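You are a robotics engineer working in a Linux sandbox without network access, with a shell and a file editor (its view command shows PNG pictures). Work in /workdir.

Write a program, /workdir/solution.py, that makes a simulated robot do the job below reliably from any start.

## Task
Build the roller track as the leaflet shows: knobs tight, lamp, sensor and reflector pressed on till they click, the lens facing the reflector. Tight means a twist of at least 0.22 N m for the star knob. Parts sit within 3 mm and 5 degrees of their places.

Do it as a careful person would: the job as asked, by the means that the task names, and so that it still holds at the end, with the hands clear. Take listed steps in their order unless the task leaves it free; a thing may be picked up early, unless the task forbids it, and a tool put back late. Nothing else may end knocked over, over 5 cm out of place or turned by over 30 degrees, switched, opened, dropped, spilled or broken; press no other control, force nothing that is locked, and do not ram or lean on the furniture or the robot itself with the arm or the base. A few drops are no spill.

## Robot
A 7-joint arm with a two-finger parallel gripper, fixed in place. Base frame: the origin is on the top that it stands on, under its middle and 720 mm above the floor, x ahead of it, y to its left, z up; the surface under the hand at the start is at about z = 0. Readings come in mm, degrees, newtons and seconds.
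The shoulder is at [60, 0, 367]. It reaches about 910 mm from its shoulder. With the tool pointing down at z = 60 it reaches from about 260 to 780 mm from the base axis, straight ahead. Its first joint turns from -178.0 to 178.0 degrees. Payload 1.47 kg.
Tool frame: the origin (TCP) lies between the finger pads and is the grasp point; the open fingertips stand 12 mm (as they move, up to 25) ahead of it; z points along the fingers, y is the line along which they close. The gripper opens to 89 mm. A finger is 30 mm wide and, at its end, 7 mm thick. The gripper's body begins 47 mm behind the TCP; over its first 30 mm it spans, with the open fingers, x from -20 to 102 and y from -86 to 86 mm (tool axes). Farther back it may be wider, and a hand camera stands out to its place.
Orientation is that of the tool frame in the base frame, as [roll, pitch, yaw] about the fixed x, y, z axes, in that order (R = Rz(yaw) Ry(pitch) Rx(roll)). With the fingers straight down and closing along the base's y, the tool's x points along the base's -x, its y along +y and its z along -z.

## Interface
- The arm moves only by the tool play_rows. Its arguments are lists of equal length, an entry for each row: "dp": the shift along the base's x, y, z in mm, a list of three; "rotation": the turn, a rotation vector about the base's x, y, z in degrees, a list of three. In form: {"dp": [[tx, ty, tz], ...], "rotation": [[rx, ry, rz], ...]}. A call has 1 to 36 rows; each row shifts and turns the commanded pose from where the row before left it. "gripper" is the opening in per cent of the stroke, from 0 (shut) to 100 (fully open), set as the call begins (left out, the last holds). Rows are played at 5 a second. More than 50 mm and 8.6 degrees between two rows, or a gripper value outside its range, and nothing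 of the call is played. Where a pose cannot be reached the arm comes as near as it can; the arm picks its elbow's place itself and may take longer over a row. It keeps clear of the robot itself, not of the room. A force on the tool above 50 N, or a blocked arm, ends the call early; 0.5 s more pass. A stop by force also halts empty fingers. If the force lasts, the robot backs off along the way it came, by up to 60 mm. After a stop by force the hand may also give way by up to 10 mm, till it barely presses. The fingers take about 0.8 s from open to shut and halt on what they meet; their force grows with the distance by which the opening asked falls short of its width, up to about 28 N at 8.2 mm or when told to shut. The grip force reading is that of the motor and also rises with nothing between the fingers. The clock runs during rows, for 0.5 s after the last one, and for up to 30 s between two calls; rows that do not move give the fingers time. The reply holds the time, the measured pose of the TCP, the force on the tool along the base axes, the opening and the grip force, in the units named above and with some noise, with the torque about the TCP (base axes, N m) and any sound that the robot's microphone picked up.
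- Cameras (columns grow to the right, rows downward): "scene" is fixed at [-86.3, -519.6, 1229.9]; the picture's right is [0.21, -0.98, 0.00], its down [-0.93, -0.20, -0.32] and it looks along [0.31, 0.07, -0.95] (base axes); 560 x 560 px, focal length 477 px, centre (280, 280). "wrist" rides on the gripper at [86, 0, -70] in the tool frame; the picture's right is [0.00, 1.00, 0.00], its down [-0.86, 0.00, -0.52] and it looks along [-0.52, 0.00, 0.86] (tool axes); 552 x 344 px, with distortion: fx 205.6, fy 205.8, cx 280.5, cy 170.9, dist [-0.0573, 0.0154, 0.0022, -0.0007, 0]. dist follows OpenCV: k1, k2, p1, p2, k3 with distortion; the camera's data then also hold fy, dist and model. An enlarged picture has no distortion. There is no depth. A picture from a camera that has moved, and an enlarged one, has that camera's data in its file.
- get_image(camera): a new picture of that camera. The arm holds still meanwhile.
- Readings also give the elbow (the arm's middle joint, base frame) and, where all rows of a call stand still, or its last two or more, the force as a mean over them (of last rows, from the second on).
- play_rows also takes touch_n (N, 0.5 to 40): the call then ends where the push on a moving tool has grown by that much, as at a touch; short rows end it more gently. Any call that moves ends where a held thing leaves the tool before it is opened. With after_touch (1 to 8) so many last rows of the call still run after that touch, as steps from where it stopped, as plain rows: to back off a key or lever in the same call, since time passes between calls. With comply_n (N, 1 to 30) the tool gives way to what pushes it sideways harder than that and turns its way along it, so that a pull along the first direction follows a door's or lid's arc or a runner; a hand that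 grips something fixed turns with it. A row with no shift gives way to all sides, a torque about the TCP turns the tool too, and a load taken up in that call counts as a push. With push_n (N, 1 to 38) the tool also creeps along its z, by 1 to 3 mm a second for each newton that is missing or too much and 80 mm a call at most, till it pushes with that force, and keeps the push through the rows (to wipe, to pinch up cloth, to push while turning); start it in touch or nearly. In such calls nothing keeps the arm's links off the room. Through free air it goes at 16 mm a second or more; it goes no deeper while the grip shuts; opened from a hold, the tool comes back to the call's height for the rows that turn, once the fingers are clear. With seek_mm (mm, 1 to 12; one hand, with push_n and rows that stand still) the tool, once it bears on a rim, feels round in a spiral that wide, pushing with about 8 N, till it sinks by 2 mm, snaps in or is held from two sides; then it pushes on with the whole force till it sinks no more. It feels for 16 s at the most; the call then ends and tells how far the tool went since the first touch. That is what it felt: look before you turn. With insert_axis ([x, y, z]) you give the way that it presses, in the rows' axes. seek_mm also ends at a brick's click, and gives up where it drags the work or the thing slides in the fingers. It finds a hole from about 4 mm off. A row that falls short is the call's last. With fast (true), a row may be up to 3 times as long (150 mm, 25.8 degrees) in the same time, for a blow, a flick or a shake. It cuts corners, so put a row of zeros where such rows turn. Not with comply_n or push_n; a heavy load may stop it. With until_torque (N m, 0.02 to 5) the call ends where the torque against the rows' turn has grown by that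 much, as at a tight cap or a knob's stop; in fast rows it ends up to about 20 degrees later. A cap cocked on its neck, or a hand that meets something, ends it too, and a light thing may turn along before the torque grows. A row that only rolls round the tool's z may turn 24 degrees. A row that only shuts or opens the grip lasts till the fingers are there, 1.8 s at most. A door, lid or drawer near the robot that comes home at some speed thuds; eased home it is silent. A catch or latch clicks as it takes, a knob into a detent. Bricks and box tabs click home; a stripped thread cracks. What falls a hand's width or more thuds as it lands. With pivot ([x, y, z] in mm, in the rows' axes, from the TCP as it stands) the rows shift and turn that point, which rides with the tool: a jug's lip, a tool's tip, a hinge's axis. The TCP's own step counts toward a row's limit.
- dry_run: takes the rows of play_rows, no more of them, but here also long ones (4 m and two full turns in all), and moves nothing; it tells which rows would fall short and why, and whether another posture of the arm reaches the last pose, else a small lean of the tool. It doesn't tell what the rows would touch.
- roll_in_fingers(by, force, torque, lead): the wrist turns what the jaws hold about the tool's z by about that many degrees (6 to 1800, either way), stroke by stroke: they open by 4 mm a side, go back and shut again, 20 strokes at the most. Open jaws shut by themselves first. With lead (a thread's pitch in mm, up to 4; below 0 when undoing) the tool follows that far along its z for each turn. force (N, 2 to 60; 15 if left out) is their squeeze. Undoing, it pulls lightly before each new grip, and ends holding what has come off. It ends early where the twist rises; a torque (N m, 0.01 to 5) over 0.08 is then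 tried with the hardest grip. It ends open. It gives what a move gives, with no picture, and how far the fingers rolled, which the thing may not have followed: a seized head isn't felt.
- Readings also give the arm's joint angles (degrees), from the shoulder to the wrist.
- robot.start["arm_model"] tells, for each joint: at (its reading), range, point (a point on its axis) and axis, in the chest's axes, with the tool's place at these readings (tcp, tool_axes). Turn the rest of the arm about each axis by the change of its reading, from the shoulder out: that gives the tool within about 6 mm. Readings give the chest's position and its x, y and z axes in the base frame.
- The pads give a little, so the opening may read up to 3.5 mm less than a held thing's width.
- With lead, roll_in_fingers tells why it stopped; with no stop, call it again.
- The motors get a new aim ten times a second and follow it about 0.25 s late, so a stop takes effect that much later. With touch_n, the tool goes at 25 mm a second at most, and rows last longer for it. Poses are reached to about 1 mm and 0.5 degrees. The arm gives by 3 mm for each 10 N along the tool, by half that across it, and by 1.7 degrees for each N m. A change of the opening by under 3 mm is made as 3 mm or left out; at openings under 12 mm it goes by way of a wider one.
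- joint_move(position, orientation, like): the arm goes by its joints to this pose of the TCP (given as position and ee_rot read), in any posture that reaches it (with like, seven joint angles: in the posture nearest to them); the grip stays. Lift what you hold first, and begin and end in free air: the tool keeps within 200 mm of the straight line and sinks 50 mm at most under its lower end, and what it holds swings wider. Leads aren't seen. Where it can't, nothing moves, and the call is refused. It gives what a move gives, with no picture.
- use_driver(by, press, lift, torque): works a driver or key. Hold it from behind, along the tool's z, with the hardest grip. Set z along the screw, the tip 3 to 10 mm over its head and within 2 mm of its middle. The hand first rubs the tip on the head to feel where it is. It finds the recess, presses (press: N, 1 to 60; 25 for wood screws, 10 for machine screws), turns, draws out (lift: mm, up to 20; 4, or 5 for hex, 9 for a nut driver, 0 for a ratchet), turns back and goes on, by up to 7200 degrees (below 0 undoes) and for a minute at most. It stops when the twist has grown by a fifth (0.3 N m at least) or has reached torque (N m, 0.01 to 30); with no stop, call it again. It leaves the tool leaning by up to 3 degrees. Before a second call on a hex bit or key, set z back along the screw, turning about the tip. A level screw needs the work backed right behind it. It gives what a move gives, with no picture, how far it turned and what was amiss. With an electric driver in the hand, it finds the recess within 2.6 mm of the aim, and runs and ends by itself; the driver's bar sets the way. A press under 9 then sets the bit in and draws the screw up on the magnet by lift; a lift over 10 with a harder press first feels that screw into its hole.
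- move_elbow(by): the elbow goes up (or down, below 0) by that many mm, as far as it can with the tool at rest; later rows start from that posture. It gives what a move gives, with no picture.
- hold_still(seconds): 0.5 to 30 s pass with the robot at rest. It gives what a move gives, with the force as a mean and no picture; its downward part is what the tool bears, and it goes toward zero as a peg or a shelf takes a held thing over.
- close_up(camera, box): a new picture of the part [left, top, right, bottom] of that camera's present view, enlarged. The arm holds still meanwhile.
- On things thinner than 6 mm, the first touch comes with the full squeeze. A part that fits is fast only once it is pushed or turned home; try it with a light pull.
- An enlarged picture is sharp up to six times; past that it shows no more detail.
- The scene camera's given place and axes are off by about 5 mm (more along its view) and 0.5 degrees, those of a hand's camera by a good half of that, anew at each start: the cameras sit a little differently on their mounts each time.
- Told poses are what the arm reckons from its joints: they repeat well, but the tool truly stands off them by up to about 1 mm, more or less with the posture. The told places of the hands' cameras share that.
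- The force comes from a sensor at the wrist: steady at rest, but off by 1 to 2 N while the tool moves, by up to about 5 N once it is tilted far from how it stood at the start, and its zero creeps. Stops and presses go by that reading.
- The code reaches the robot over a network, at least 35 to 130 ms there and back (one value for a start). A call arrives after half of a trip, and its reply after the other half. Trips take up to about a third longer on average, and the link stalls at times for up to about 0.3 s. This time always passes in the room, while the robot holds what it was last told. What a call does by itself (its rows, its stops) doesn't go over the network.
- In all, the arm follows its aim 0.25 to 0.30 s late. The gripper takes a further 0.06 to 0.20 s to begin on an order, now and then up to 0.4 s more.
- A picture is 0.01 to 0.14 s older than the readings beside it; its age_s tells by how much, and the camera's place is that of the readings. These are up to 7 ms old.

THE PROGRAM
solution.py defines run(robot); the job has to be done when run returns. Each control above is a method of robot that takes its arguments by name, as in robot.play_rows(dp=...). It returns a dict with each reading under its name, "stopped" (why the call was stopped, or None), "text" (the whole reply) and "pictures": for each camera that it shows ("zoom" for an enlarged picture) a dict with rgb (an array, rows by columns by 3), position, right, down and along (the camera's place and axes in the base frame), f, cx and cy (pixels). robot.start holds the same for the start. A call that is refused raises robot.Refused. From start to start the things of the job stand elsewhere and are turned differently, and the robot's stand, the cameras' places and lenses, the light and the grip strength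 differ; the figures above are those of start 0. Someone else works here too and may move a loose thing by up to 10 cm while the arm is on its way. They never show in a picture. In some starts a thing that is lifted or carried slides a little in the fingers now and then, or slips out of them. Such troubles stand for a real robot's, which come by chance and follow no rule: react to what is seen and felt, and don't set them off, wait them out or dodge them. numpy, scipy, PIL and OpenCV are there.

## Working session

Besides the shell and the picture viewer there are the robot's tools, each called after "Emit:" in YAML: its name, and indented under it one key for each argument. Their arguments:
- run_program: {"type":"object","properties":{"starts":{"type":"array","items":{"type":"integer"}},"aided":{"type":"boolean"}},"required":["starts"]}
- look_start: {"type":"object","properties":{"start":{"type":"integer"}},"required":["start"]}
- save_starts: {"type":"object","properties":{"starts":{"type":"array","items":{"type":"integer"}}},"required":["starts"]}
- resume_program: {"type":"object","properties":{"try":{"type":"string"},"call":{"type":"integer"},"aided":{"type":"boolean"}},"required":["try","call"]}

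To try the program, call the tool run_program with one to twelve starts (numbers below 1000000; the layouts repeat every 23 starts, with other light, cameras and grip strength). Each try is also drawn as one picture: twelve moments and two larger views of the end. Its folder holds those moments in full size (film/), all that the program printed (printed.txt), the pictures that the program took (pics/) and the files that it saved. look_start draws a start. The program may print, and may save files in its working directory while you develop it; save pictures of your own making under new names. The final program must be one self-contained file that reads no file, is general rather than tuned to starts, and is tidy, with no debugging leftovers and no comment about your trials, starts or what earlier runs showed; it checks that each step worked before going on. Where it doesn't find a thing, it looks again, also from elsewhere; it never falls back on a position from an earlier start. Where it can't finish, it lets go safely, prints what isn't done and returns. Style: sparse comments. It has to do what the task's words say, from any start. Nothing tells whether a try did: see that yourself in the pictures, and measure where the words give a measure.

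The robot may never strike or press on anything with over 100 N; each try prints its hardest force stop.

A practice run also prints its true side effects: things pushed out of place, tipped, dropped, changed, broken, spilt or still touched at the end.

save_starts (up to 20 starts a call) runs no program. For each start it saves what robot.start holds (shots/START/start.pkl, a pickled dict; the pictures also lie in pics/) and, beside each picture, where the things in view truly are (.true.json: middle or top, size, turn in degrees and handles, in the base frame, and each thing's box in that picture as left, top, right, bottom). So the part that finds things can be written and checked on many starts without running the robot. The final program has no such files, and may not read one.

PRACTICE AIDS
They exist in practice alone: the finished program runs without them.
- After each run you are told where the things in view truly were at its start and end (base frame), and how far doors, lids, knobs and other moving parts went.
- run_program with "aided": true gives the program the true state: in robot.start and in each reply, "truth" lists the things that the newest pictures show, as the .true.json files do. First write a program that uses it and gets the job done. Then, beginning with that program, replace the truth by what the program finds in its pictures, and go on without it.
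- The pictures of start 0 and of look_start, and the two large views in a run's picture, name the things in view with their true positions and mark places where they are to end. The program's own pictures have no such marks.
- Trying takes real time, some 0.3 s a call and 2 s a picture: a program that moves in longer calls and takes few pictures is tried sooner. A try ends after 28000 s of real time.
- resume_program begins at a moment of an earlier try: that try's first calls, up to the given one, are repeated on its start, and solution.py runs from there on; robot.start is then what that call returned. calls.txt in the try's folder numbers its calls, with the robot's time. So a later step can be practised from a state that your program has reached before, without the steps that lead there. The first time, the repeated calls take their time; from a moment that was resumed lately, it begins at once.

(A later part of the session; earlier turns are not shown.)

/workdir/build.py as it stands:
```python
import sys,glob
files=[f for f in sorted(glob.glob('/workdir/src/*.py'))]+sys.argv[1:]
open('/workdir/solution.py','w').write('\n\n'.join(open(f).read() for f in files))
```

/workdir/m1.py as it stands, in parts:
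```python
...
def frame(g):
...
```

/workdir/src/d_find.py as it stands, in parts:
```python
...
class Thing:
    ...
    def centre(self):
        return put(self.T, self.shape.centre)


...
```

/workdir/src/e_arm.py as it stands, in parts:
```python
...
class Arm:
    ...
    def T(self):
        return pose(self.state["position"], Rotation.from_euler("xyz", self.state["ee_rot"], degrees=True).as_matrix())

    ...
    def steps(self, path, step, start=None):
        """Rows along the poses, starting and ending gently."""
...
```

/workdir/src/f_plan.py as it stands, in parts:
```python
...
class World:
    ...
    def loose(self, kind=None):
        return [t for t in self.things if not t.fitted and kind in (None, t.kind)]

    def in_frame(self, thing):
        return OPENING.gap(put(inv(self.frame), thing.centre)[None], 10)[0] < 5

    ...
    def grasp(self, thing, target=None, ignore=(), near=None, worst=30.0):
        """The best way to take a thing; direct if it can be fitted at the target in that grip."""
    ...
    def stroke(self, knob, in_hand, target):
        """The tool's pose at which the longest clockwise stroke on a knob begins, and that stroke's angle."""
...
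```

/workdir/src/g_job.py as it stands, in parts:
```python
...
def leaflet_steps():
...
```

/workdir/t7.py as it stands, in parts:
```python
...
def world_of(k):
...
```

```bash
cd /workdir && cat t18.py t7.py t3.py dev.py truth.py lg.py fs.py; ls tmp runs shots | head -120
```

```text
from t7 import *
for k in (3,0):
    w=world_of(k); steps=leaflet_steps()
    for s in steps[:8]:
        t=w.loose(s.kind)[0]; t.fitted=True; t.T=w.frame@s.place
    for s in steps[8:]:
      for t in w.loose(s.kind)[:2]:
        t0=time.time(); g=w.grasp(t,w.frame@s.place)
        print(k,s.kind,s.place[:2,3],t.centre.round(),f'cost {g.cost:.1f} direct {g.direct} tilt {np.degrees(np.arcsin(g.T[2,0])):.0f}',g.in_hand[:3,3],w.stroke(t,g.in_hand,w.frame@s.place)[1] if 'knob' in s.kind else '',f'{time.time()-t0:.1f}s')
from t3 import *
import io,contextlib,os
def world_of(k):
    f=f'tmp/w{k}.pkl'
    st=pickle.load(open(f'shots/{k}/start.pkl','rb')); kin=Kinematics(st)
    if not os.path.exists(f):
        with contextlib.redirect_stdout(io.StringIO()): V,F,fx,things=survey(k)
        G=Ground(V,F); w=World(kin,F,G,fx); w.things=things; G.explain(w.bodies()); G.chart.views=[];G.chart.clear=[]
        pickle.dump((F,G,[(b is LEAFLET_BULK,T) for b,T in fx]),open(f,'wb'))
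    F,G,fx=pickle.load(open(f,'rb'))
    w=World(kin,F,G,[(LEAFLET_BULK if l else TRAY_BULK,T) for l,T in fx])
    w.things=[Thing(t[0],true_pose(*t[:4],t[4]+(90 if t[0]=='end stop' else 180 if t[0]=='reflector' else 0))) for t in TRUTH[k]]
    return w
PL={'steel roller':flat(-26,0,45,90),'brake roller':flat(130,0,45,90),'guide rail':flat(0,80,51),'star knob':flat(90,86,54),'end stop':flat(200,0,51,90),'reflector':flat(168,86,51,180),'light sensor':flat(168,-86,51),'signal lamp':flat(-170,86,51)}
if __name__=='__main__':
  for k in eval(sys.argv[1]):
    w=world_of(k); out=[]; tt=0
    for t in w.things:
        t0=time.time(); g=w.grasp(t,w.frame@PL[t.kind]); dt=time.time()-t0; tt+=dt
        if g is None: out.append(f'NONE {t.kind} {t.centre[:2].round()} {dt:.0f}s'); continue
        if g.cost>9.6:
            s=f'{t.kind.split()[-1]} r{norm(t.centre[:2]-[60,0]):.0f} c{g.cost:.1f} x{g.hold.centre[0]:.0f} w{g.hold.width}/{g.opening} tilt{np.degrees(np.arcsin(g.T[2,0])):.0f} lean{np.degrees(np.arcsin(g.T[2,1])):.0f} {dt:.1f}s'
            if not g.direct:
                t0=time.time(); P=w.parking(t,g.in_hand,g.hold.width); s+=f' park {None if P is None else P[:2,3].round()} {time.time()-t0:.1f}s'
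            out.append(s)
    print(k,f'{tt:.0f}s\n   '+'\n   '.join(out),flush=True)
from dev import *
import dev,sys,time,pickle
verbose='-v' in sys.argv
dev.log=(print if verbose else (lambda *a:None))
def survey(k,run='007'):
    S=pickle.load(open(f'runs/{run}_start{k}/shots.pkl','rb'))[:20]; mount=np.eye(4); V=[View(p,mount,p['tool'],p['width']) for p in S]
    t0=time.time(); c=np.array(frame_of(k)[:2])+20
    tab=table_colour(V,c)
    for v in V: v.table=tab
    F=find_frame(V,c); t1=time.time()
    G=Ground(V,F); fx=find_fixtures(G,F); t2=time.time()
    bl=[(FRAME_BULK,F),(STAND,np.eye(4))]+[f for f in fx]
    ch=Chart(V,put(F,(40,0,0)),640,3,[b for b in bl if b[0] in (STAND,LEAFLET_BULK)])
    things=[]
    for kind,spec in KINDS.items(): things+=find_parts(ch,G,kind,spec.count,bl+[(t.bulk,t.T) for t in things])
    G.explain(bl+[(t.bulk,t.T) for t in things]); im=np.dstack([np.clip(G.clutter*3,0,255),G.bare*120,G.top*120]).astype('u1'); cv2.imwrite(f'tmp/g{k}.png',im[::-1,:,::-1])
    t3=time.time()
    print(k,'frame',F[:2,3]-frame_of(k)[:2],round(wrap(heading(F[:3,0])-frame_of(k)[2]),2),'mount',untwist(mount),'fix',[(np.round((inv(F)@T)[:2,3]).tolist(),round(heading((inv(F)@T)[:3,0]))) for b,T in fx],f'time {t1-t0:.1f} {t2-t1:.1f} {t3-t2:.1f}')
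    out=[]
    for n,x,y,z,yaw in TRUTH[k%23]:
        c=[t for t in things if t.kind==n]
        t=min(c,key=lambda t:norm(t.centre-[x,y,z])) if c else None
        if t is None or norm(t.centre-[x,y,z])>15: out.append(f'MISS {n} {x} {y}'); continue
        per={'steel roller':180,'brake roller':180,'end stop':180,'star knob':60,'signal lamp':1e-3}.get(n,360)
        d=t.centre-[x,y,z]; off=90 if per==180 else 180 if n=='reflector' else 0
        out.append(f'{n.split()[-1][:3]} {norm(d[:2]):.1f}/{wrap(heading(t.T[:3,0])-yaw-off,per):.0f}/{t.score:.2f}')
    print('   ',' | '.join(out))
    return V,F,fx,things
if __name__=='__main__':
    for k in eval(sys.argv[1]): survey(k)
import glob,pickle,numpy as np,cv2
from sh import sheet
np.set_printoptions(precision=2,suppress=True,linewidth=170)
def source(): return '\n\n'.join(open(f).read() for f in sorted(glob.glob('/workdir/src/*.py')))
def load(r): return [p if p['rgb'].ndim==3 else p|dict(rgb=cv2.imdecode(p['rgb'],1)) for p in pickle.load(open((glob.glob(f'/workdir/runs/{r}/shots.pkl')+glob.glob(f'/workdir/runs/{r}*/shots.pkl'))[0],'rb'))]
for f in sorted(glob.glob('/workdir/src/*.py')): exec(compile(open(f).read(),f,'exec'))
def draw(v,items,k=1,blockers=()):
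    im=cv2.resize(v.rgb,None,fx=k,fy=k,interpolation=cv2.INTER_CUBIC).copy()
    for shape,T in items:
        eye=put(inv(T),v.eye); P,_,_,_,_,con=shape.outline(eye,5*norm(eye-shape.centre)/v.f/k); P=put(T,P)
        ok=~v.hidden(P,blockers)&(put(inv(v.T),P)[:,2]>20); uv=(v.project(P[ok])+.5)*k-.5
        for (a,b),c in zip(uv,con[ok]):
            if 0<=a<im.shape[1] and 0<=b<im.shape[0]: cv2.circle(im,(int(a*16),int(b*16)),12,(0,255,0) if c else (255,0,255),-1,cv2.LINE_AA,4)
    return im
from truth import TRUTH, frame_of
def views_of(r):
    out=[]
    for p in load(r):
        v=View(p,p.get('mount'),p['tool'],p['width']); v.table=p.get('table',np.zeros(3)); out.append(v)
    return out
def true_pose(n,x,y,z,yaw):
    if 'roller' in n: return flat(x,y,z,yaw+90)
    if n=='light sensor': return flat(x,y,0,yaw)@pose((0,-2.5,0))
    return flat(x,y,0,yaw)
def crop(v,items,centre,half=90,size=300,blockers=()):
    s=v.f/norm(v.eye-centre); k=size/(2*half*s); c=(v.project(centre)+.5)*k-.5
    im=draw(v,items,k,blockers); return cv2.getRectSubPix(im,(size,size),(float(c[0]),float(c[1])))
import numpy as np
K=['steel roller']*5+['brake roller']+['guide rail']*2+['end stop']+['star knob']*4+['light sensor','reflector','signal lamp']
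RAW={
0:"63 -297 15 29;195 -17 21 -90;195 -79 21 -90;428 110 15 74;351 -17 21 -90;351 -79 21 -90;356 -370 11 -90;422 -752 11 -142;171 -669 23 -72;233 -309 18 -79;-42 -552 18 148;66 -405 18 -145;76 -483 18 144;232 -375 25 -17;579 -490 27 94;244 -781 26 -93",
1:"245 95 21 -90;245 33 21 -90;245 -29 21 -90;552 85 15 -59;386 31 21 171;297 -320 15 15;422 -253 11 -94;466 -578 11 -18;398 -744 23 178;428 -454 18 48;260 -648 18 -145;236 -717 18 39;81 -757 18 -48;160 -450 25 -138;257 -446 27 55;151 -600 26 85",
2:"272 -78 15 -87;245 33 21 -90;102 -248 15 179;472 168 15 70;401 33 21 -90;401 -29 21 -90;429 -247 11 -101;430 -579 11 93;278 -276 23 174;267 -786 18 -71;268 -391 18 137;320 -554 18 -137;76 -571 18 -134;566 -528 25 0;163 -557 27 2;204 -640 26 17",
3:"245 195 21 -90;245 133 21 -90;245 71 21 -90;562 176 15 97;401 133 21 -90;401 71 21 -90;434 -146 11 86;452 -465 11 -90;364 -418 23 -91;360 -535 18 27;306 -330 18 165;98 -275 18 -34;130 -444 18 -159;227 -522 25 68;134 -675 27 -22;550 -613 26 -151",
4:"245 95 21 -90;58 -196 15 -55;324 -83 15 90;420 142 20 4;401 33 21 -90;287 -222 15 -25;428 -272 11 -96;431 -637 11 -169;86 -664 23 82;106 -332 18 27;93 -475 18 107;312 -453 18 -113;314 -354 18 -129;231 -725 25 -108;232 -588 27 -170;360 -766 26 22",
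5:"245 95 21 -90;245 33 21 -90;89 -263 15 131;401 95 21 -90;401 33 21 -90;401 -29 21 -90;420 -223 11 -84;500 -607 11 -97;68 -621 23 -170;424 -479 18 -6;240 -549 18 -53;134 -541 18 170;355 -726 18 155;63 -358 25 84;127 -597 27 -47;152 -482 26 -64",
6:"177 170 21 -45;221 126 21 -45;414 -28 15 10;365 412 15 -79;331 236 21 -45;375 192 21 -45;550 75 11 -42;863 -80 11 116;381 -305 23 92;358 -172 18 -160;514 -387 18 129;623 -448 18 -120;658 -340 18 -38;734 -149 25 -149;567 -158 27 53;736 -384 26 -143",
7:"245 95 21 -90;245 33 21 -90;245 -29 21 -90;401 95 21 -90;401 33 21 -90;401 -29 21 -90;440 -229 11 -84;449 -622 11 -88;283 -388 23 52;90 -289 18 6;139 -720 18 147;215 -607 18 34;129 -445 18 37;121 -774 25 66;134 -579 27 -62;594 -513 26 135",
8:"245 95 21 -90;570 132 15 -42;245 -29 21 -90;401 95 21 -90;401 33 21 -90;401 -29 21 -90;439 -311 11 86;507 -633 11 -114;283 -637 23 29;190 -773 18 175;116 -472 18 -134;109 -573 18 106;264 -356 18 -5;196 -603 25 168;324 -421 27 -7;356 -562 26 12",
9:"245 95 21 -90;133 -216 15 20;230 -63 21 -50;431 171 15 72;401 33 21 -90;418 -76 15 -90;447 -271 11 -94;534 -645 11 139;271 -656 23 -155;294 -760 18 113;105 -452 18 145;274 -414 18 -32;63 -697 18 129;177 -610 25 -29;164 -560 27 173;359 -749 26 132",
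10:"216 -188 15 -147;185 91 21 -45;229 47 21 -45;305 358 15 72;295 201 21 -45;339 157 21 -45;487 49 11 -51;797 -197 11 -40;552 -565 23 92;587 -489 18 146;336 -224 18 -98;704 -497 18 -113;707 -254 18 160;707 -355 25 173;486 -356 27 178;449 -126 26 0",
11:"245 95 21 -90;245 33 21 -90;278 -273 15 -157;401 95 21 -90;401 33 21 -90;343 -76 18 103;427 -260 11 -91;451 -688 11 150;74 -348 23 165;151 -610 18 74;134 -520 18 164;268 -664 18 -163;78 -474 18 -179;144 -357 25 -179;97 -747 27 -167;183 -721 26 125"}
TRUTH={k:[(n,*map(float,s.split())) for n,s in zip(K,v.split(';'))] for k,v in RAW.items()}
def frame_of(k):
    k%=23
    if k==0: return (234,-339,-90)
    if k==3: return (284,-189,-90)
    if k in(6,10):
        t=np.array(TRUTH[k][4][1:3]); d=np.array([284-401,-289-33]); c=np.sqrt(.5)
        return (t[0]+c*(d[0]-d[1]),t[1]+c*(d[0]+d[1]),-45)
    return (284,-289,-90)
import sys,re,glob
f=glob.glob(f'runs/{sys.argv[1]}*/log.txt')[0]; a=sys.argv[2] if len(sys.argv)>2 else ''; b=sys.argv[3] if len(sys.argv)>3 else None; pat=sys.argv[4] if len(sys.argv)>4 else '.'
on=not a
for l in open(f):
    if a and re.search(a,l) and not on: on=True
    elif on and b and re.search(b,l): break
    if on and re.search(pat,l) and not l.startswith('    # '):
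        l=re.sub(r'; the commanded pose.*','',l.rstrip()); l=l.replace('the force on the tool changed by as much as was asked','TOUCH')
        print(l[:300])
import sys,glob,cv2
from sh import sheet
d=glob.glob(f'runs/{sys.argv[1]}')[0]; idx=list(eval(sys.argv[2])); ims=[];lab=[]
import os
for i in idx:
    f=f'{d}/fit{i:03d}.jpg'
    if os.path.exists(f):
        im=cv2.imread(f)[...,::-1]; s=min(552/im.shape[1],400/im.shape[0]); ims.append(cv2.resize(im,None,fx=s,fy=s,interpolation=cv2.INTER_AREA)); lab.append(i)
sheet(ims,'tmp/a.png',int(sys.argv[3]),float(sys.argv[4]),lab)
runs:
002_start0
003_start7
004_start7
005_start7
006_start7
007_start0
007_start1
007_start10
007_start11
007_start2
007_start3
007_start4
007_start5
007_start6
007_start7
007_start8
007_start9
008_start7
009_start7
010_start10
010_start7
010_start8
010_start9
011_start3
012_start7
013_start7

shots:
0
1
10
11
2
3
4
5
6
7
8
9

tmp:
C5.pkl
a.png
b.png
cal5.pkl
cal5b.pkl
colours.pkl
g0.png
g1.png
g10.png
g11.png
g2.png
g3.png
g4.png
g5.png
g6.png
g7.png
g8.png
g9.png
o.txt
o1.txt
o2.txt
parts.pkl
rows.npy
w0.pkl
w1.pkl
w10.pkl
w11.pkl
w2.pkl
w3.pkl
w4.pkl
w5.pkl
w6.pkl
w7.pkl
w8.pkl
w9.pkl
```

View /workdir/start0/pics/000_scene.png

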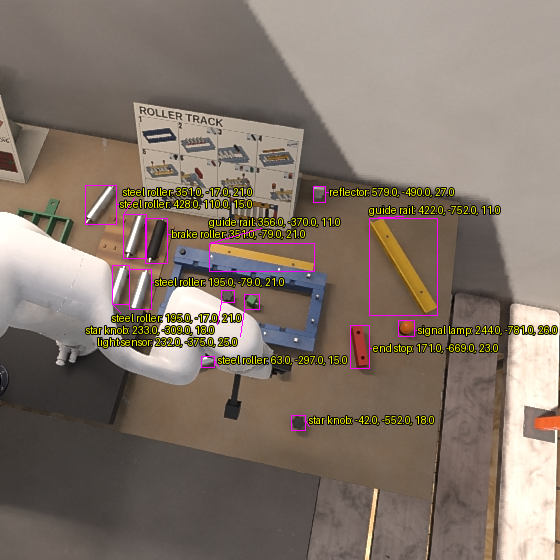

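```bash
cd /workdir && export OMP_NUM_THREADS=1 && rm tmp/w*.pkl && sed -i 's/G.bare\*120/(~G.unknown)*120/' t3.py && cat > t18.py <<'EOF'
from t7 import *
for k in eval(sys.argv[1]):
    w=world_of(k); steps=leaflet_steps()
    w.things=[t for t in w.things if not (w.in_frame(t) and 'roller' not in t.kind)]
    for s in steps[:8]:
        t=w.loose(s.kind)[0]; t.fitted=True; t.T=w.frame@s.place
    for s in steps[8:]:
      for t in w.loose(s.kind)[:1]:
        t0=time.time(); g=w.grasp(t,w.frame@s.place)
        if g is None: print(k,s.kind,'NONE'); continue
        print(k,s.kind,s.place[:2,3],t.centre.round(),f'cost {g.cost:.1f} direct {g.direct} tilt {np.degrees(np.arcsin(g.T[2,0])):.0f}',g.in_hand[:3,3],w.stroke(t,g.in_hand,w.frame@s.place)[1] if 'knob' in s.kind else '',f'{time.time()-t0:.1f}s')
EOF
(python3 t18.py '[3,0]' > tmp/o1.txt 2>&1 &) ; python3 t18.py '[6,7]' > tmp/o2.txt 2>&1; sleep 5; cat tmp/o1.txt tmp/o2.txt
```

```text
3 star knob [-90.  86.] [ 360. -535.   18.] cost -0.1 direct True tilt 0 [ 0.    0.   46.67] 240 0.3s
3 star knob [90. 86.] [ 360. -535.   18.] cost -0.1 direct True tilt 0 [ 0.    0.   46.67] 240 0.2s
3 star knob [-90. -86.] [ 360. -535.   18.] cost 3.6 direct True tilt -24 [11.39  0.   47.25] 120 0.8s
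3 star knob [ 90. -86.] [ 360. -535.   18.] cost -0.1 direct True tilt 0 [ 0.    0.   46.67] 240 0.2s
3 end stop [200.   0.] [ 364. -418.   22.] cost 11.9 direct False tilt 0 [-42.     0.    42.92]  0.8s
3 reflector [168.  86.] [ 134. -675.   27.] cost -0.0 direct True tilt 0 [ 0.   -0.1  53.82]  0.1s
3 light sensor [168. -86.] [ 228. -522.   25.] cost -0.1 direct True tilt 0 [ 0.    0.   49.96]  0.1s
3 signal lamp [-170.   86.] [ 550. -613.   26.] cost 4.6 direct True tilt 0 [ 0.    0.   42.67]  0.2s
0 star knob [-90.  86.] [ -42. -552.   17.] cost -0.1 direct True tilt 0 [ 0.    0.   46.67] 240 0.3s
0 star knob [90. 86.] [ -42. -552.   17.] cost -0.1 direct True tilt 0 [ 0.    0.   46.67] 240 0.3s
0 star knob [-90. -86.] [ -42. -552.   17.] cost -0.1 direct True tilt 0 [ 0.    0.   46.67] 240 0.3s
0 star knob [ 90. -86.] [ -42. -552.   17.] cost -0.1 direct True tilt 0 [ 0.    0.   46.67] 240 0.3s
0 end stop [200.   0.] [ 171. -669.   22.] cost 6.4 direct False tilt 0 [ 0.    0.   42.92]  0.0s
0 reflector [168.  86.] [ 579. -490.   27.] cost 8.7 direct False tilt -12 [ 8.32  0.   51.98]  0.1s
0 signal lamp [-170.   86.] [ 244. -781.   26.] cost 8.3 direct False tilt 24 [-11.39   0.    40.25]  0.1s
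6 star knob [-90.  86.] [ 358. -172.   18.] cost -0.1 direct True tilt 0 [ 0.    0.   46.67] 240 0.3s
6 star knob [90. 86.] [ 358. -172.   18.] cost -0.1 direct True tilt 0 [ 0.    0.   46.67] 240 0.2s
6 star knob [-90. -86.] [ 358. -172.   18.] cost -0.1 direct True tilt 0 [ 0.    0.   46.67] 240 0.2s
6 star knob [ 90. -86.] [ 358. -172.   18.] cost -0.1 direct True tilt 0 [ 0.    0.   46.67] 240 0.2s
6 end stop [200.   0.] [ 381. -305.   22.] cost -0.1 direct True tilt 0 [ 0.    0.   42.92]  0.1s
6 light sensor [168. -86.] [ 734. -148.   25.] cost 1.8 direct True tilt 0 [ 0.    0.   49.96]  0.2s
6 signal lamp [-170.   86.] [ 736. -384.   26.] cost 4.6 direct True tilt 0 [ 0.    0.   42.67]  0.2s
7 star knob [-90.  86.] [  90. -289.   18.] cost -0.1 direct True tilt 0 [ 0.    0.   46.67] 240 0.2s
7 star knob [90. 86.] [  90. -289.   18.] cost -0.1 direct True tilt 0 [ 0.    0.   46.67] 240 0.3s
7 star knob [-90. -86.] [  90. -289.   18.] cost -0.1 direct True tilt 0 [ 0.    0.   46.67] 240 0.2s
7 star knob [ 90. -86.] [  90. -289.   18.] cost -0.1 direct True tilt 0 [ 0.    0.   46.67] 240 0.2s
7 reflector [168.  86.] [ 134. -579.   27.] cost -0.0 direct True tilt 0 [-0.   -0.1  53.82]  0.1s
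7 light sensor [168. -86.] [ 122. -774.   25.] cost 6.4 direct True tilt 0 [ 0.    0.   49.96]  0.1s
7 signal lamp [-170.   86.] [ 594. -513.   26.] cost 1.5 direct True tilt 0 [ 0.    0.   42.67]  0.2s
```

```bash
cd /workdir && python3 build.py && python3 -c "import solution"
```

```text
(no output)
```

Emit:
run_program:
  starts: [7]

```text
start 7: the program ran to its end; ended at 5303 s after 5452 calls; force stops 0; side effects: none; picture: runs/014_start7/film.png
truly, at the start (base frame, mm): steel roller middle [245.0, 95.0, 21.0], turned -90.0 degrees; steel roller middle [245.0, 33.0, 21.0], turned -90.0 degrees; steel roller middle [245.0, -29.0, 21.0], turned -90.0 degrees; steel roller middle [401.0, 95.0, 21.0], turned -90.0 degrees; steel roller middle [401.0, 33.0, 21.0], turned -90.0 degrees; brake roller middle [401.0, -29.0, 21.0], turned -90.0 degrees; guide rail middle [440.0, -229.0, 11.0], turned -84.0 degrees; guide rail middle [449.0, -622.0, 11.0], turned -88.0 degrees; end stop middle [283.0, -388.0, 23.0], turned 52.0 degrees; star knob middle [90.0, -289.0, 18.0], turned 6.0 degrees; star knob middle [139.0, -720.0, 18.0], turned 147.0 degrees; star knob middle [215.0, -607.0, 18.0], turned 34.0 degrees; star knob middle [129.0, -445.0, 18.0], turned 37.0 degrees; light sensor middle [121.0, -774.0, 25.0], turned 66.0 degrees; reflector middle [134.0, -579.0, 27.0], turned -62.0 degrees; signal lamp middle [594.0, -513.0, 26.0], turned 135.0 degrees
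truly, at the end (base frame, mm): steel roller middle [285.0, -316.0, 44.0], turned -90.0 degrees; steel roller middle [285.0, -211.0, 44.0], turned -90.0 degrees; steel roller middle [282.0, -159.0, 44.0], turned -90.0 degrees; steel roller middle [285.0, -367.0, 44.0], turned -90.0 degrees; steel roller middle [285.0, -264.0, 44.0], turned -90.0 degrees; brake roller middle [286.0, -421.0, 44.0], turned -90.0 degrees; guide rail middle [364.0, -291.0, 63.0], turned -90.0 degrees; guide rail middle [204.0, -290.0, 63.0], turned 90.0 degrees; end stop middle [34.0, -400.0, 23.0], turned 0.0 degrees; star knob middle [369.0, -200.0, 73.0], turned 171.0 degrees; star knob middle [197.0, -200.0, 73.0], turned 102.0 degrees; star knob middle [369.0, -380.0, 73.0], turned -29.0 degrees; star knob middle [485.0, -278.0, 18.0], turned 94.0 degrees; light sensor middle [121.0, -774.0, 25.0], turned 66.0 degrees; reflector middle [134.0, -579.0, 27.0], turned -62.0 degrees; signal lamp middle [594.0, -513.0, 26.0], turned 135.0 degrees
FAILED Trouble("the star knob isn't where it was") 11
```

```bash
cd /workdir && grep -v '^    [.#]' runs/014_start7/log.txt | grep -v 'cand\|turned\|check ' | cut -c1-220 | head -190
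```

```text
   calibrate [13.35 -1.    0.22  0.61 -1.56 -1.74  0.13 -0.1  -0.16] 0.8
   calibrate [ 0.08  0.24 -0.18  0.25 -3.62 -1.2  -0.14 -0.08  0.01] 0.83
   calibrate [ 0.01 -0.   -0.    0.22 -3.65 -1.21 -0.14 -0.08  0.01] 0.83
   leaflet [ 502. -200.] -90 0.72 0.55
   leaflet [ 654. -515.] -39 0.36 0.15
   tray [323.  35.] 0 0.41 0.65
  known [('rail', 450, -620, 11, -88, 0.93), ('rail', 441, -226, 11, -84, 0.92), ('stop', 284, -387, 22, 142, 0.9), ('roller', 245, -27, 20, 0, 0.76), ('roller', 243, 97, 21, 0, 0.71), ('roller', 402, 98, 22, 1, 0.7), ('
   calibrate [ 0.78 -0.3   0.11 -0.54 -1.55 -1.12  0.14  0.02 -0.03] 0.8
  frame [ 283.61418772 -289.06208412] -89.84750023042125
STEP 0 steel roller calls 58 t 73.3
  grasp end stop cost 0.7 hold [ 0.  0. 30.] open 46 direct False z [ 0.  0. -1.]
  sight end stop [ 284.1 -387.3   22.5] moved [-0.3  0.6  0.   0.   0.   0.1] score 0.99
  grasp end stop cost -0.0 hold [ 0.  0. 30.] open 46 direct False z [ 0.  0. -1.]
  in hand end stop change [-0.4  0.9 -0.5] score 0.57
  in hand end stop change [-0.4  0.8 -0.5] score 0.56
  grasp steel roller cost 4.1 hold [0. 0. 0.] open 52 direct True z [-0.21 -0.   -0.98]
  sight steel roller [243.8 -28.1  19.6] moved [-1.1 -1.2 -0.  -0.   0.   0.1] score 0.59
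  grasp steel roller cost 3.3 hold [0. 0. 0.] open 52 direct True z [-0.21 -0.   -0.98]
  in hand steel roller change [ 0.2 -0.9 -0.9] score 0.46
  in hand steel roller change [ 0.2 -1.2 -0.7] score 0.46
  in hand steel roller change [ 1.  -2.   1.7] score 0.28
  in hand steel roller change [ 1.8 -3.3  2.6] score 0.32
  touch [-0.65146229 -0.34439322  0.92160052]
  confirm steel roller off [-0.9  0.7  0.   0.   0.   0.1] quality 0.60 tones 0.63
STEP 1 steel roller calls 93 t 129.5
  grasp steel roller cost 4.3 hold [0. 0. 0.] open 52 direct True z [-0.21 -0.   -0.98]
  sight steel roller [235.8  34.   19.4] moved [-2.9 -1.   0.3 -0.   0.  -0.1] score 0.60
  grasp steel roller cost 4.3 hold [0. 0. 0.] open 52 direct True z [-0.21 -0.   -0.98]
  in hand steel roller change [-0.3  0.5 -5.1] score 0.44
  in hand steel roller change [-1.2  0.7 -4.7] score 0.46
  in hand steel roller change [ 2.  -1.4  0.2] score 0.51
  in hand steel roller change [ 1.4 -1.1  0.3] score 0.50
  touch [-0.04886276  0.09404108 20.79582151]
  felt [ 1.14182214 -1.0334625  17.77033219]
  in hand steel roller change [ 3.4 -2.   1.6] score 0.44
  in hand steel roller change [ 0.3 -1.1  2.6] score 0.33
  touch [-0.06530177 -0.87913781 -0.79394259]
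  confirm steel roller off [2.2 0.9 0.  0.  0.  0. ] quality 0.59 tones 0.61
STEP 2 steel roller calls 120 t 166.6
  grasp steel roller cost 1.3 hold [0. 0. 0.] open 52 direct True z [ 0.  0. -1.]
  sight steel roller [399.1  34.5  20.6] moved [-2.6 -1.4  0.1  0.  -0.   0.1] score 0.67
  grasp steel roller cost 1.2 hold [0. 0. 0.] open 52 direct True z [ 0.  0. -1.]
  in hand steel roller change [ 0.3  3.  -5.1] score 0.49
  in hand steel roller change [-1.   3.2 -4.7] score 0.48
  in hand steel roller change [ 0.2  0.5 -0.9] score 0.47
  in hand steel roller change [-2.  -0.5  1.9] score 0.36
  touch [ 0.11800614 -0.30466263  0.30271072]
  confirm steel roller off [ 1.2  0.4  0.   0.   0.  -0.4] quality 0.67 tones 0.76
STEP 3 steel roller calls 140 t 193.8
  grasp steel roller cost 2.2 hold [0. 0. 0.] open 52 direct True z [-0.1   0.   -0.99]
  sight steel roller [242.9  96.2  20.9] moved [-0.5 -0.7  0.   0.   0.   0.4] score 0.55
  grasp steel roller cost 2.1 hold [0. 0. 0.] open 52 direct True z [-0.1  -0.   -0.99]
  in hand steel roller change [ 0.1  1.9 -4.6] score 0.40
  in hand steel roller change [-2.1  2.6 -4. ] score 0.43
  in hand steel roller change [ 0.3 -1.   1. ] score 0.39
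  in hand steel roller change [ 0.9 -2.2  2. ] score 0.37
  touch [-0.04645625 -0.2012519  -0.01514986]
  confirm steel roller off [ 1.5 -0.1  0.   0.   0.  -0.1] quality 0.69 tones 0.71
STEP 4 steel roller calls 161 t 223.6
  grasp steel roller cost 0.5 hold [0. 0. 0.] open 52 direct True z [ 0.  0. -1.]
  sight steel roller [400.4  96.5  22.3] moved [-1.5 -1.   0.  -0.   0.  -0.6] score 0.57
  grasp steel roller cost 0.5 hold [0. 0. 0.] open 52 direct True z [ 0.  0. -1.]
  in hand steel roller change [-0.7  4.1 -4.9] score 0.51
  in hand steel roller change [-3.3  4.3 -3.6] score 0.47
  in hand steel roller change [-0.2  0.4 -0.7] score 0.43
  in hand steel roller change [-3.2  0.4  1. ] score 0.36
  touch [0.35226791 0.19197804 0.90491761]
  confirm steel roller off [ 1.3  0.7  0.   0.   0.  -0.1] quality 0.75 tones 0.75
STEP 5 brake roller calls 181 t 252.9
  grasp brake roller cost 0.6 hold [0. 0. 0.] open 52 direct True z [ 0.  0. -1.]
  sight brake roller [401.4 -27.9  21.9] moved [-0.2 -1.   0.   0.  -0.   0.1] score 0.81
  grasp brake roller cost 0.6 hold [0. 0. 0.] open 52 direct True z [ 0.  0. -1.]
  in hand brake roller change [ 0.  -0.4  1. ] score 0.56
  in hand brake roller change [-1.7  3.4 -2.7] score 0.55
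  in hand brake roller change [-2.2  4.4 -4.5] score 0.54
  in hand brake roller change [-2.2  4.6 -4.7] score 0.54
  touch [ 0.31658521 -0.16915126  0.17899128]
  confirm brake roller off [ 2.1 -0.4  0.   0.   0.   0.1] quality 0.92 tones 0.97
STEP 6 guide rail calls 201 t 281.4
  grasp guide rail cost 1.3 hold [  0. -20.  14.] open 13 direct True z [ 0.  0. -1.]
  sight guide rail [ 441.2 -227.1   11. ] moved [ 0.8 -0.2  0.   0.   0.   0.2] score 0.99
  grasp guide rail cost 0.5 hold [  0. -20.  14.] open 13 direct True z [ 0.  0. -1.]
  in hand guide rail change [-0.4 -1.3  0.2] score 0.96
  in hand guide rail change [-0.4 -1.4  0.2] score 0.96
  in hand guide rail change [0.4 0.2 0.3] score 0.94
  in hand guide rail change [0.5 0.2 0.2] score 0.94
  touch [ 0.28585057 -0.59297259  1.40940782]
  confirm guide rail off [1.1 1.3 0.  0.  0.  0.1] quality 0.98 tones 0.99
STEP 7 guide rail calls 221 t 307.3
  grasp guide rail cost 3.0 hold [  0. -20.  14.] open 26 direct True z [ 0.1   0.   -0.99]
  sight guide rail [ 450.5 -620.4   11. ] moved [0.5 0.4 0.  0.  0.  0.1] score 0.92
  grasp guide rail cost 3.1 hold [  0. -20.  14.] open 26 direct True z [ 0.1   0.   -0.99]
  in hand guide rail change [-0.6 -0.4 -0.3] score 0.99
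  in hand guide rail change [-0.6 -0.4 -0.3] score 0.99
  in hand guide rail change [2.  1.1 0.2] score 0.99
  in hand guide rail change [2.  1.1 0.2] score 0.99
  touch [ 0.5949395  -0.54517026 -0.0695805 ]
  confirm guide rail off [-0.2 -0.7  0.   0.   0.   0.4] quality 1.00 tones 0.99
STEP 8 star knob calls 241 t 336.8
  grasp star knob cost 0.7 hold [ 0.  0. 28.] open 52 direct True z [ 0.  0. -1.]
  sight star knob [  90.8 -288.9   17.5] moved [-0.1 -1.   0.   0.   0.  -0.7] score 0.96
  grasp star knob cost -0.0 hold [ 0.  0. 28.] open 52 direct True z [ 0.  0. -1.]
  in hand star knob change [-0.  0.  0.] score 0.73
  in hand star knob change [-1.6  1.7  0.2] score 0.79
  in hand star knob change [ 0.8  0.  -0. ] score 0.67
  in hand star knob change [ -4.3   5.3 -18.8] score 0.59
  touch [0.05934726 0.00742627 7.13299934]
  confirm star knob off [ 0.3  0.8  0.   0.   0.  18.1] quality 0.58 tones 0.78
STEP 9 star knob calls 2652 t 2525.8
  grasp star knob cost -0.0 hold [ 0.  0. 28.] open 52 direct True z [ 0.  0. -1.]
  sight star knob [ 130.3 -445.    17.5] moved [-0.5 -0.7 -0.   0.   0.   0.2] score 0.74
  grasp star knob cost -0.1 hold [ 0.  0. 28.] open 52 direct True z [ 0.  0. -1.]
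  in hand star knob change [0.8 0.  0. ] score 0.95
  in hand star knob change [-1.2  2.2  0.5] score 0.99
  in hand star knob change [1.3 0.  0. ] score 0.45
  in hand star knob change [ -3.5   5.2 -18.6] score 0.58
  touch [ 0.77509697  2.11444265 -2.72287225]
TROUBLE the knob came off
  known [('stop', 34, -399, 22, 90, 0.9), ('lamp', 596, -511, 26, 0, 0.82), ('sensor', 122, -773, 25, 68, 0.67), ('reflector', 134, -578, 27, 117, 0.72), ('knob', 216, -606, 18, 34, 0.93), ('knob', 140, -718, 18, 28, 0.9
  grasp star knob cost 1.7 hold [ 0.  0. 28.] open 52 direct True z [ 0.  0. -1.]
  sight star knob [ 481.1 -279.4   17.5] moved [-3.   2.4  0.   0.   0.  -5.4] score 0.45
  grasp star knob cost 1.0 hold [ 0.  0. 28.] open 52 direct True z [ 0.  0. -1.]
TROUBLE the fingers missed the star knob
  known [('stop', 34, -399, 22, 90, 0.9), ('lamp', 596, -511, 26, 0, 0.82), ('sensor', 122, -773, 25, 68, 0.67), ('reflector', 134, -578, 27, 117, 0.72), ('knob', 216, -606, 18, 34, 0.93), ('knob', 140, -718, 18, 28, 0.9
  grasp star knob cost 0.1 hold [ 0.  0. 28.] open 52 direct True z [ 0.  0. -1.]
  sight star knob [ 215.6 -606.4   17.5] moved [-0.6 -0.6  0.   0.   0.   0.2] score 0.90
  grasp star knob cost -0.1 hold [ 0.  0. 28.] open 52 direct True z [ 0.  0. -1.]
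  in hand star knob change [ 1.  0. -0.] score 0.73
  in hand star knob change [-0.6  1.4  1.2] score 0.74
  in hand star knob change [0. 0. 0.] score 0.49
  in hand star knob change [ -4.3   4.5 -19.2] score 0.55
  touch [-0.0427744  -1.01023779 11.52666782]
  felt [ 0.16824662 -0.77470441  5.2335331 ]
  confirm star knob off [ 1.  -0.4  0.   0.   0.   0.5] quality 0.52 tones 0.75
STEP 10 star knob calls 5015 t 4709.1
  grasp star knob cost 1.2 hold [ 0.  0. 28.] open 52 direct True z [-0.09 -0.05 -0.99]
  sight star knob [ 139.8 -718.8   17.5] moved [-0.8 -0.1  0.   0.   0.  -0.8] score 0.96
  grasp star knob cost 0.7 hold [ 0.  0. 28.] open 52 direct True z [-0.09 -0.05 -0.99]
  in hand star knob change [-0.5  0.  -0. ] score 0.66
  in hand star knob change [-2.3  1.7  0.9] score 0.84
  in hand star knob change [ 0.4  0.  -0. ] score 0.57
  in hand star knob change [ -5.4   6.1 -27.2] score 0.60
  touch [-0.13177937 -0.92973159  9.59707941]
  felt [-0.9148555  -1.98552444  5.41336338]
  confirm star knob off [-0.6 -0.7  0.   0.   0.  11.7] quality 0.70 tones 0.81
STEP 11 star knob calls 5368 t 5120.0
  grasp star knob cost 1.6 hold [ 0.  0. 28.] open 52 direct True z [ 0.  0. -1.]
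  sight star knob [ 480.6 -278.4   17.5] moved [ -0.3   2.1   0.    0.    0.  -13.8] score 0.44
  grasp star knob cost 1.1 hold [ 0.  0. 28.] open 52 direct True z [ 0.  0. -1.]
TROUBLE the fingers missed the star knob
  known [('stop', 34, -399, 22, 90, 0.9), ('lamp', 596, -511, 26, 0, 0.82), ('sensor', 122, -773, 25, 68, 0.67), ('reflector', 134, -578, 27, 117, 0.72), ('knob', 483, -279, 18, 45, 0.61)]
  grasp star knob cost 2.2 hold [ 0.  0. 28.] open 52 direct True z [ 0.21 -0.   -0.98]
  sight star knob [ 478.8 -277.8   17.5] moved [-1.5  3.8  0.   0.   0.  13.8] score 0.32
TROUBLE the star knob isn't where it was
  known [('stop', 34, -399, 22, 90, 0.9), ('lamp', 596, -511, 26, 0, 0.82), ('sensor', 122, -773, 25, 68, 0.67), ('reflector', 134, -578, 27, 117, 0.72), ('knob', 483, -280, 18, 40, 0.61)]
  grasp star knob cost 2.2 hold [ 0.  0. 28.] open 52 direct True z [ 0.21 -0.02 -0.98]
  sight star knob [ 479.1 -277.1   17.5] moved [-1.5  4.9  0.   0.   0.  15.1] score 0.37
TROUBLE the star knob isn't where it was
  known [('stop', 34, -399, 22, 90, 0.9), ('lamp', 596, -511, 26, 0, 0.82), ('sensor', 122, -773, 25, 68, 0.67), ('reflector', 134, -578, 27, 117, 0.72), ('knob', 484, -281, 18, 35, 0.61)]
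  grasp star knob cost 2.5 hold [ 0.  0. 28.] open 52 direct True z [ 0.21  0.02 -0.98]
  sight star knob [ 480.3 -280.    17.5] moved [-2.5  2.8  0.   0.   0.  15.5] score 0.31
TROUBLE the star knob isn't where it was
  known [('stop', 34, -399, 22, 90, 0.9), ('lamp', 596, -511, 26, 0, 0.82), ('sensor', 122, -773, 25, 68, 0.67), ('reflector', 134, -578, 27, 117, 0.72), ('knob', 484, -281, 18, 34, 0.61)]
  grasp star knob cost 2.5 hold [ 0.  0. 28.] open 52 direct True z [ 0.21  0.02 -0.98]
  sight star knob [ 479.4 -280.8   17.5] moved [-3.8  2.5  0.   0.   0.   7.4] score 0.29
TROUBLE the star knob isn't where it was
  known [('stop', 34, -399, 22, 90, 0.9), ('lamp', 596, -511, 26, 0, 0.82), ('sensor', 122, -773, 25, 68, 0.67), ('reflector', 134, -578, 27, 117, 0.72), ('knob', 484, -281, 18, 34, 0.61)]
  grasp star knob cost 2.5 hold [ 0.  0. 28.] open 52 direct True z [ 0.21  0.02 -0.98]
  sight star knob [ 479.5 -279.2   17.5] moved [-2.9  4.   0.   0.   0.  19.5] score 0.35
TROUBLE the star knob isn't where it was
  known [('stop', 34, -399, 22, 90, 0.9), ('lamp', 596, -511, 26, 0, 0.82), ('sensor', 122, -773, 25, 68, 0.67), ('reflector', 134, -578, 27, 117, 0.72), ('knob', 484, -281, 18, 35, 0.61)]
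  grasp star knob cost 2.5 hold [ 0.  0. 28.] open 52 direct True z [ 0.21  0.02 -0.98]
  sight star knob [ 480.3 -280.5   17.5] moved [-2.9  2.5  0.   0.   0.  10.1] score 0.28
TROUBLE the star knob isn't where it was
Traceback (most recent call last):
  File "solution.py", line 1739, in run
    job.build()
    ~~~~~~~~~^^
  File "solution.py", line 1658, in build
    self.attempt(step)
    ~~~~~~~~~~~~^^^^^^
  File "solution.py", line 1650, in attempt
    raise reason
  File "solution.py", line 1646, in attempt
    return self.install(step)
           ~~~~~~~~~~~~^^^^^^
  File "solution.py", line 1615, in install
    if self.pick(thing, target):
       ~~~~~~~~~^^^^^^^^^^^^^^^
  File "solution.py", line 1480, in pick
```

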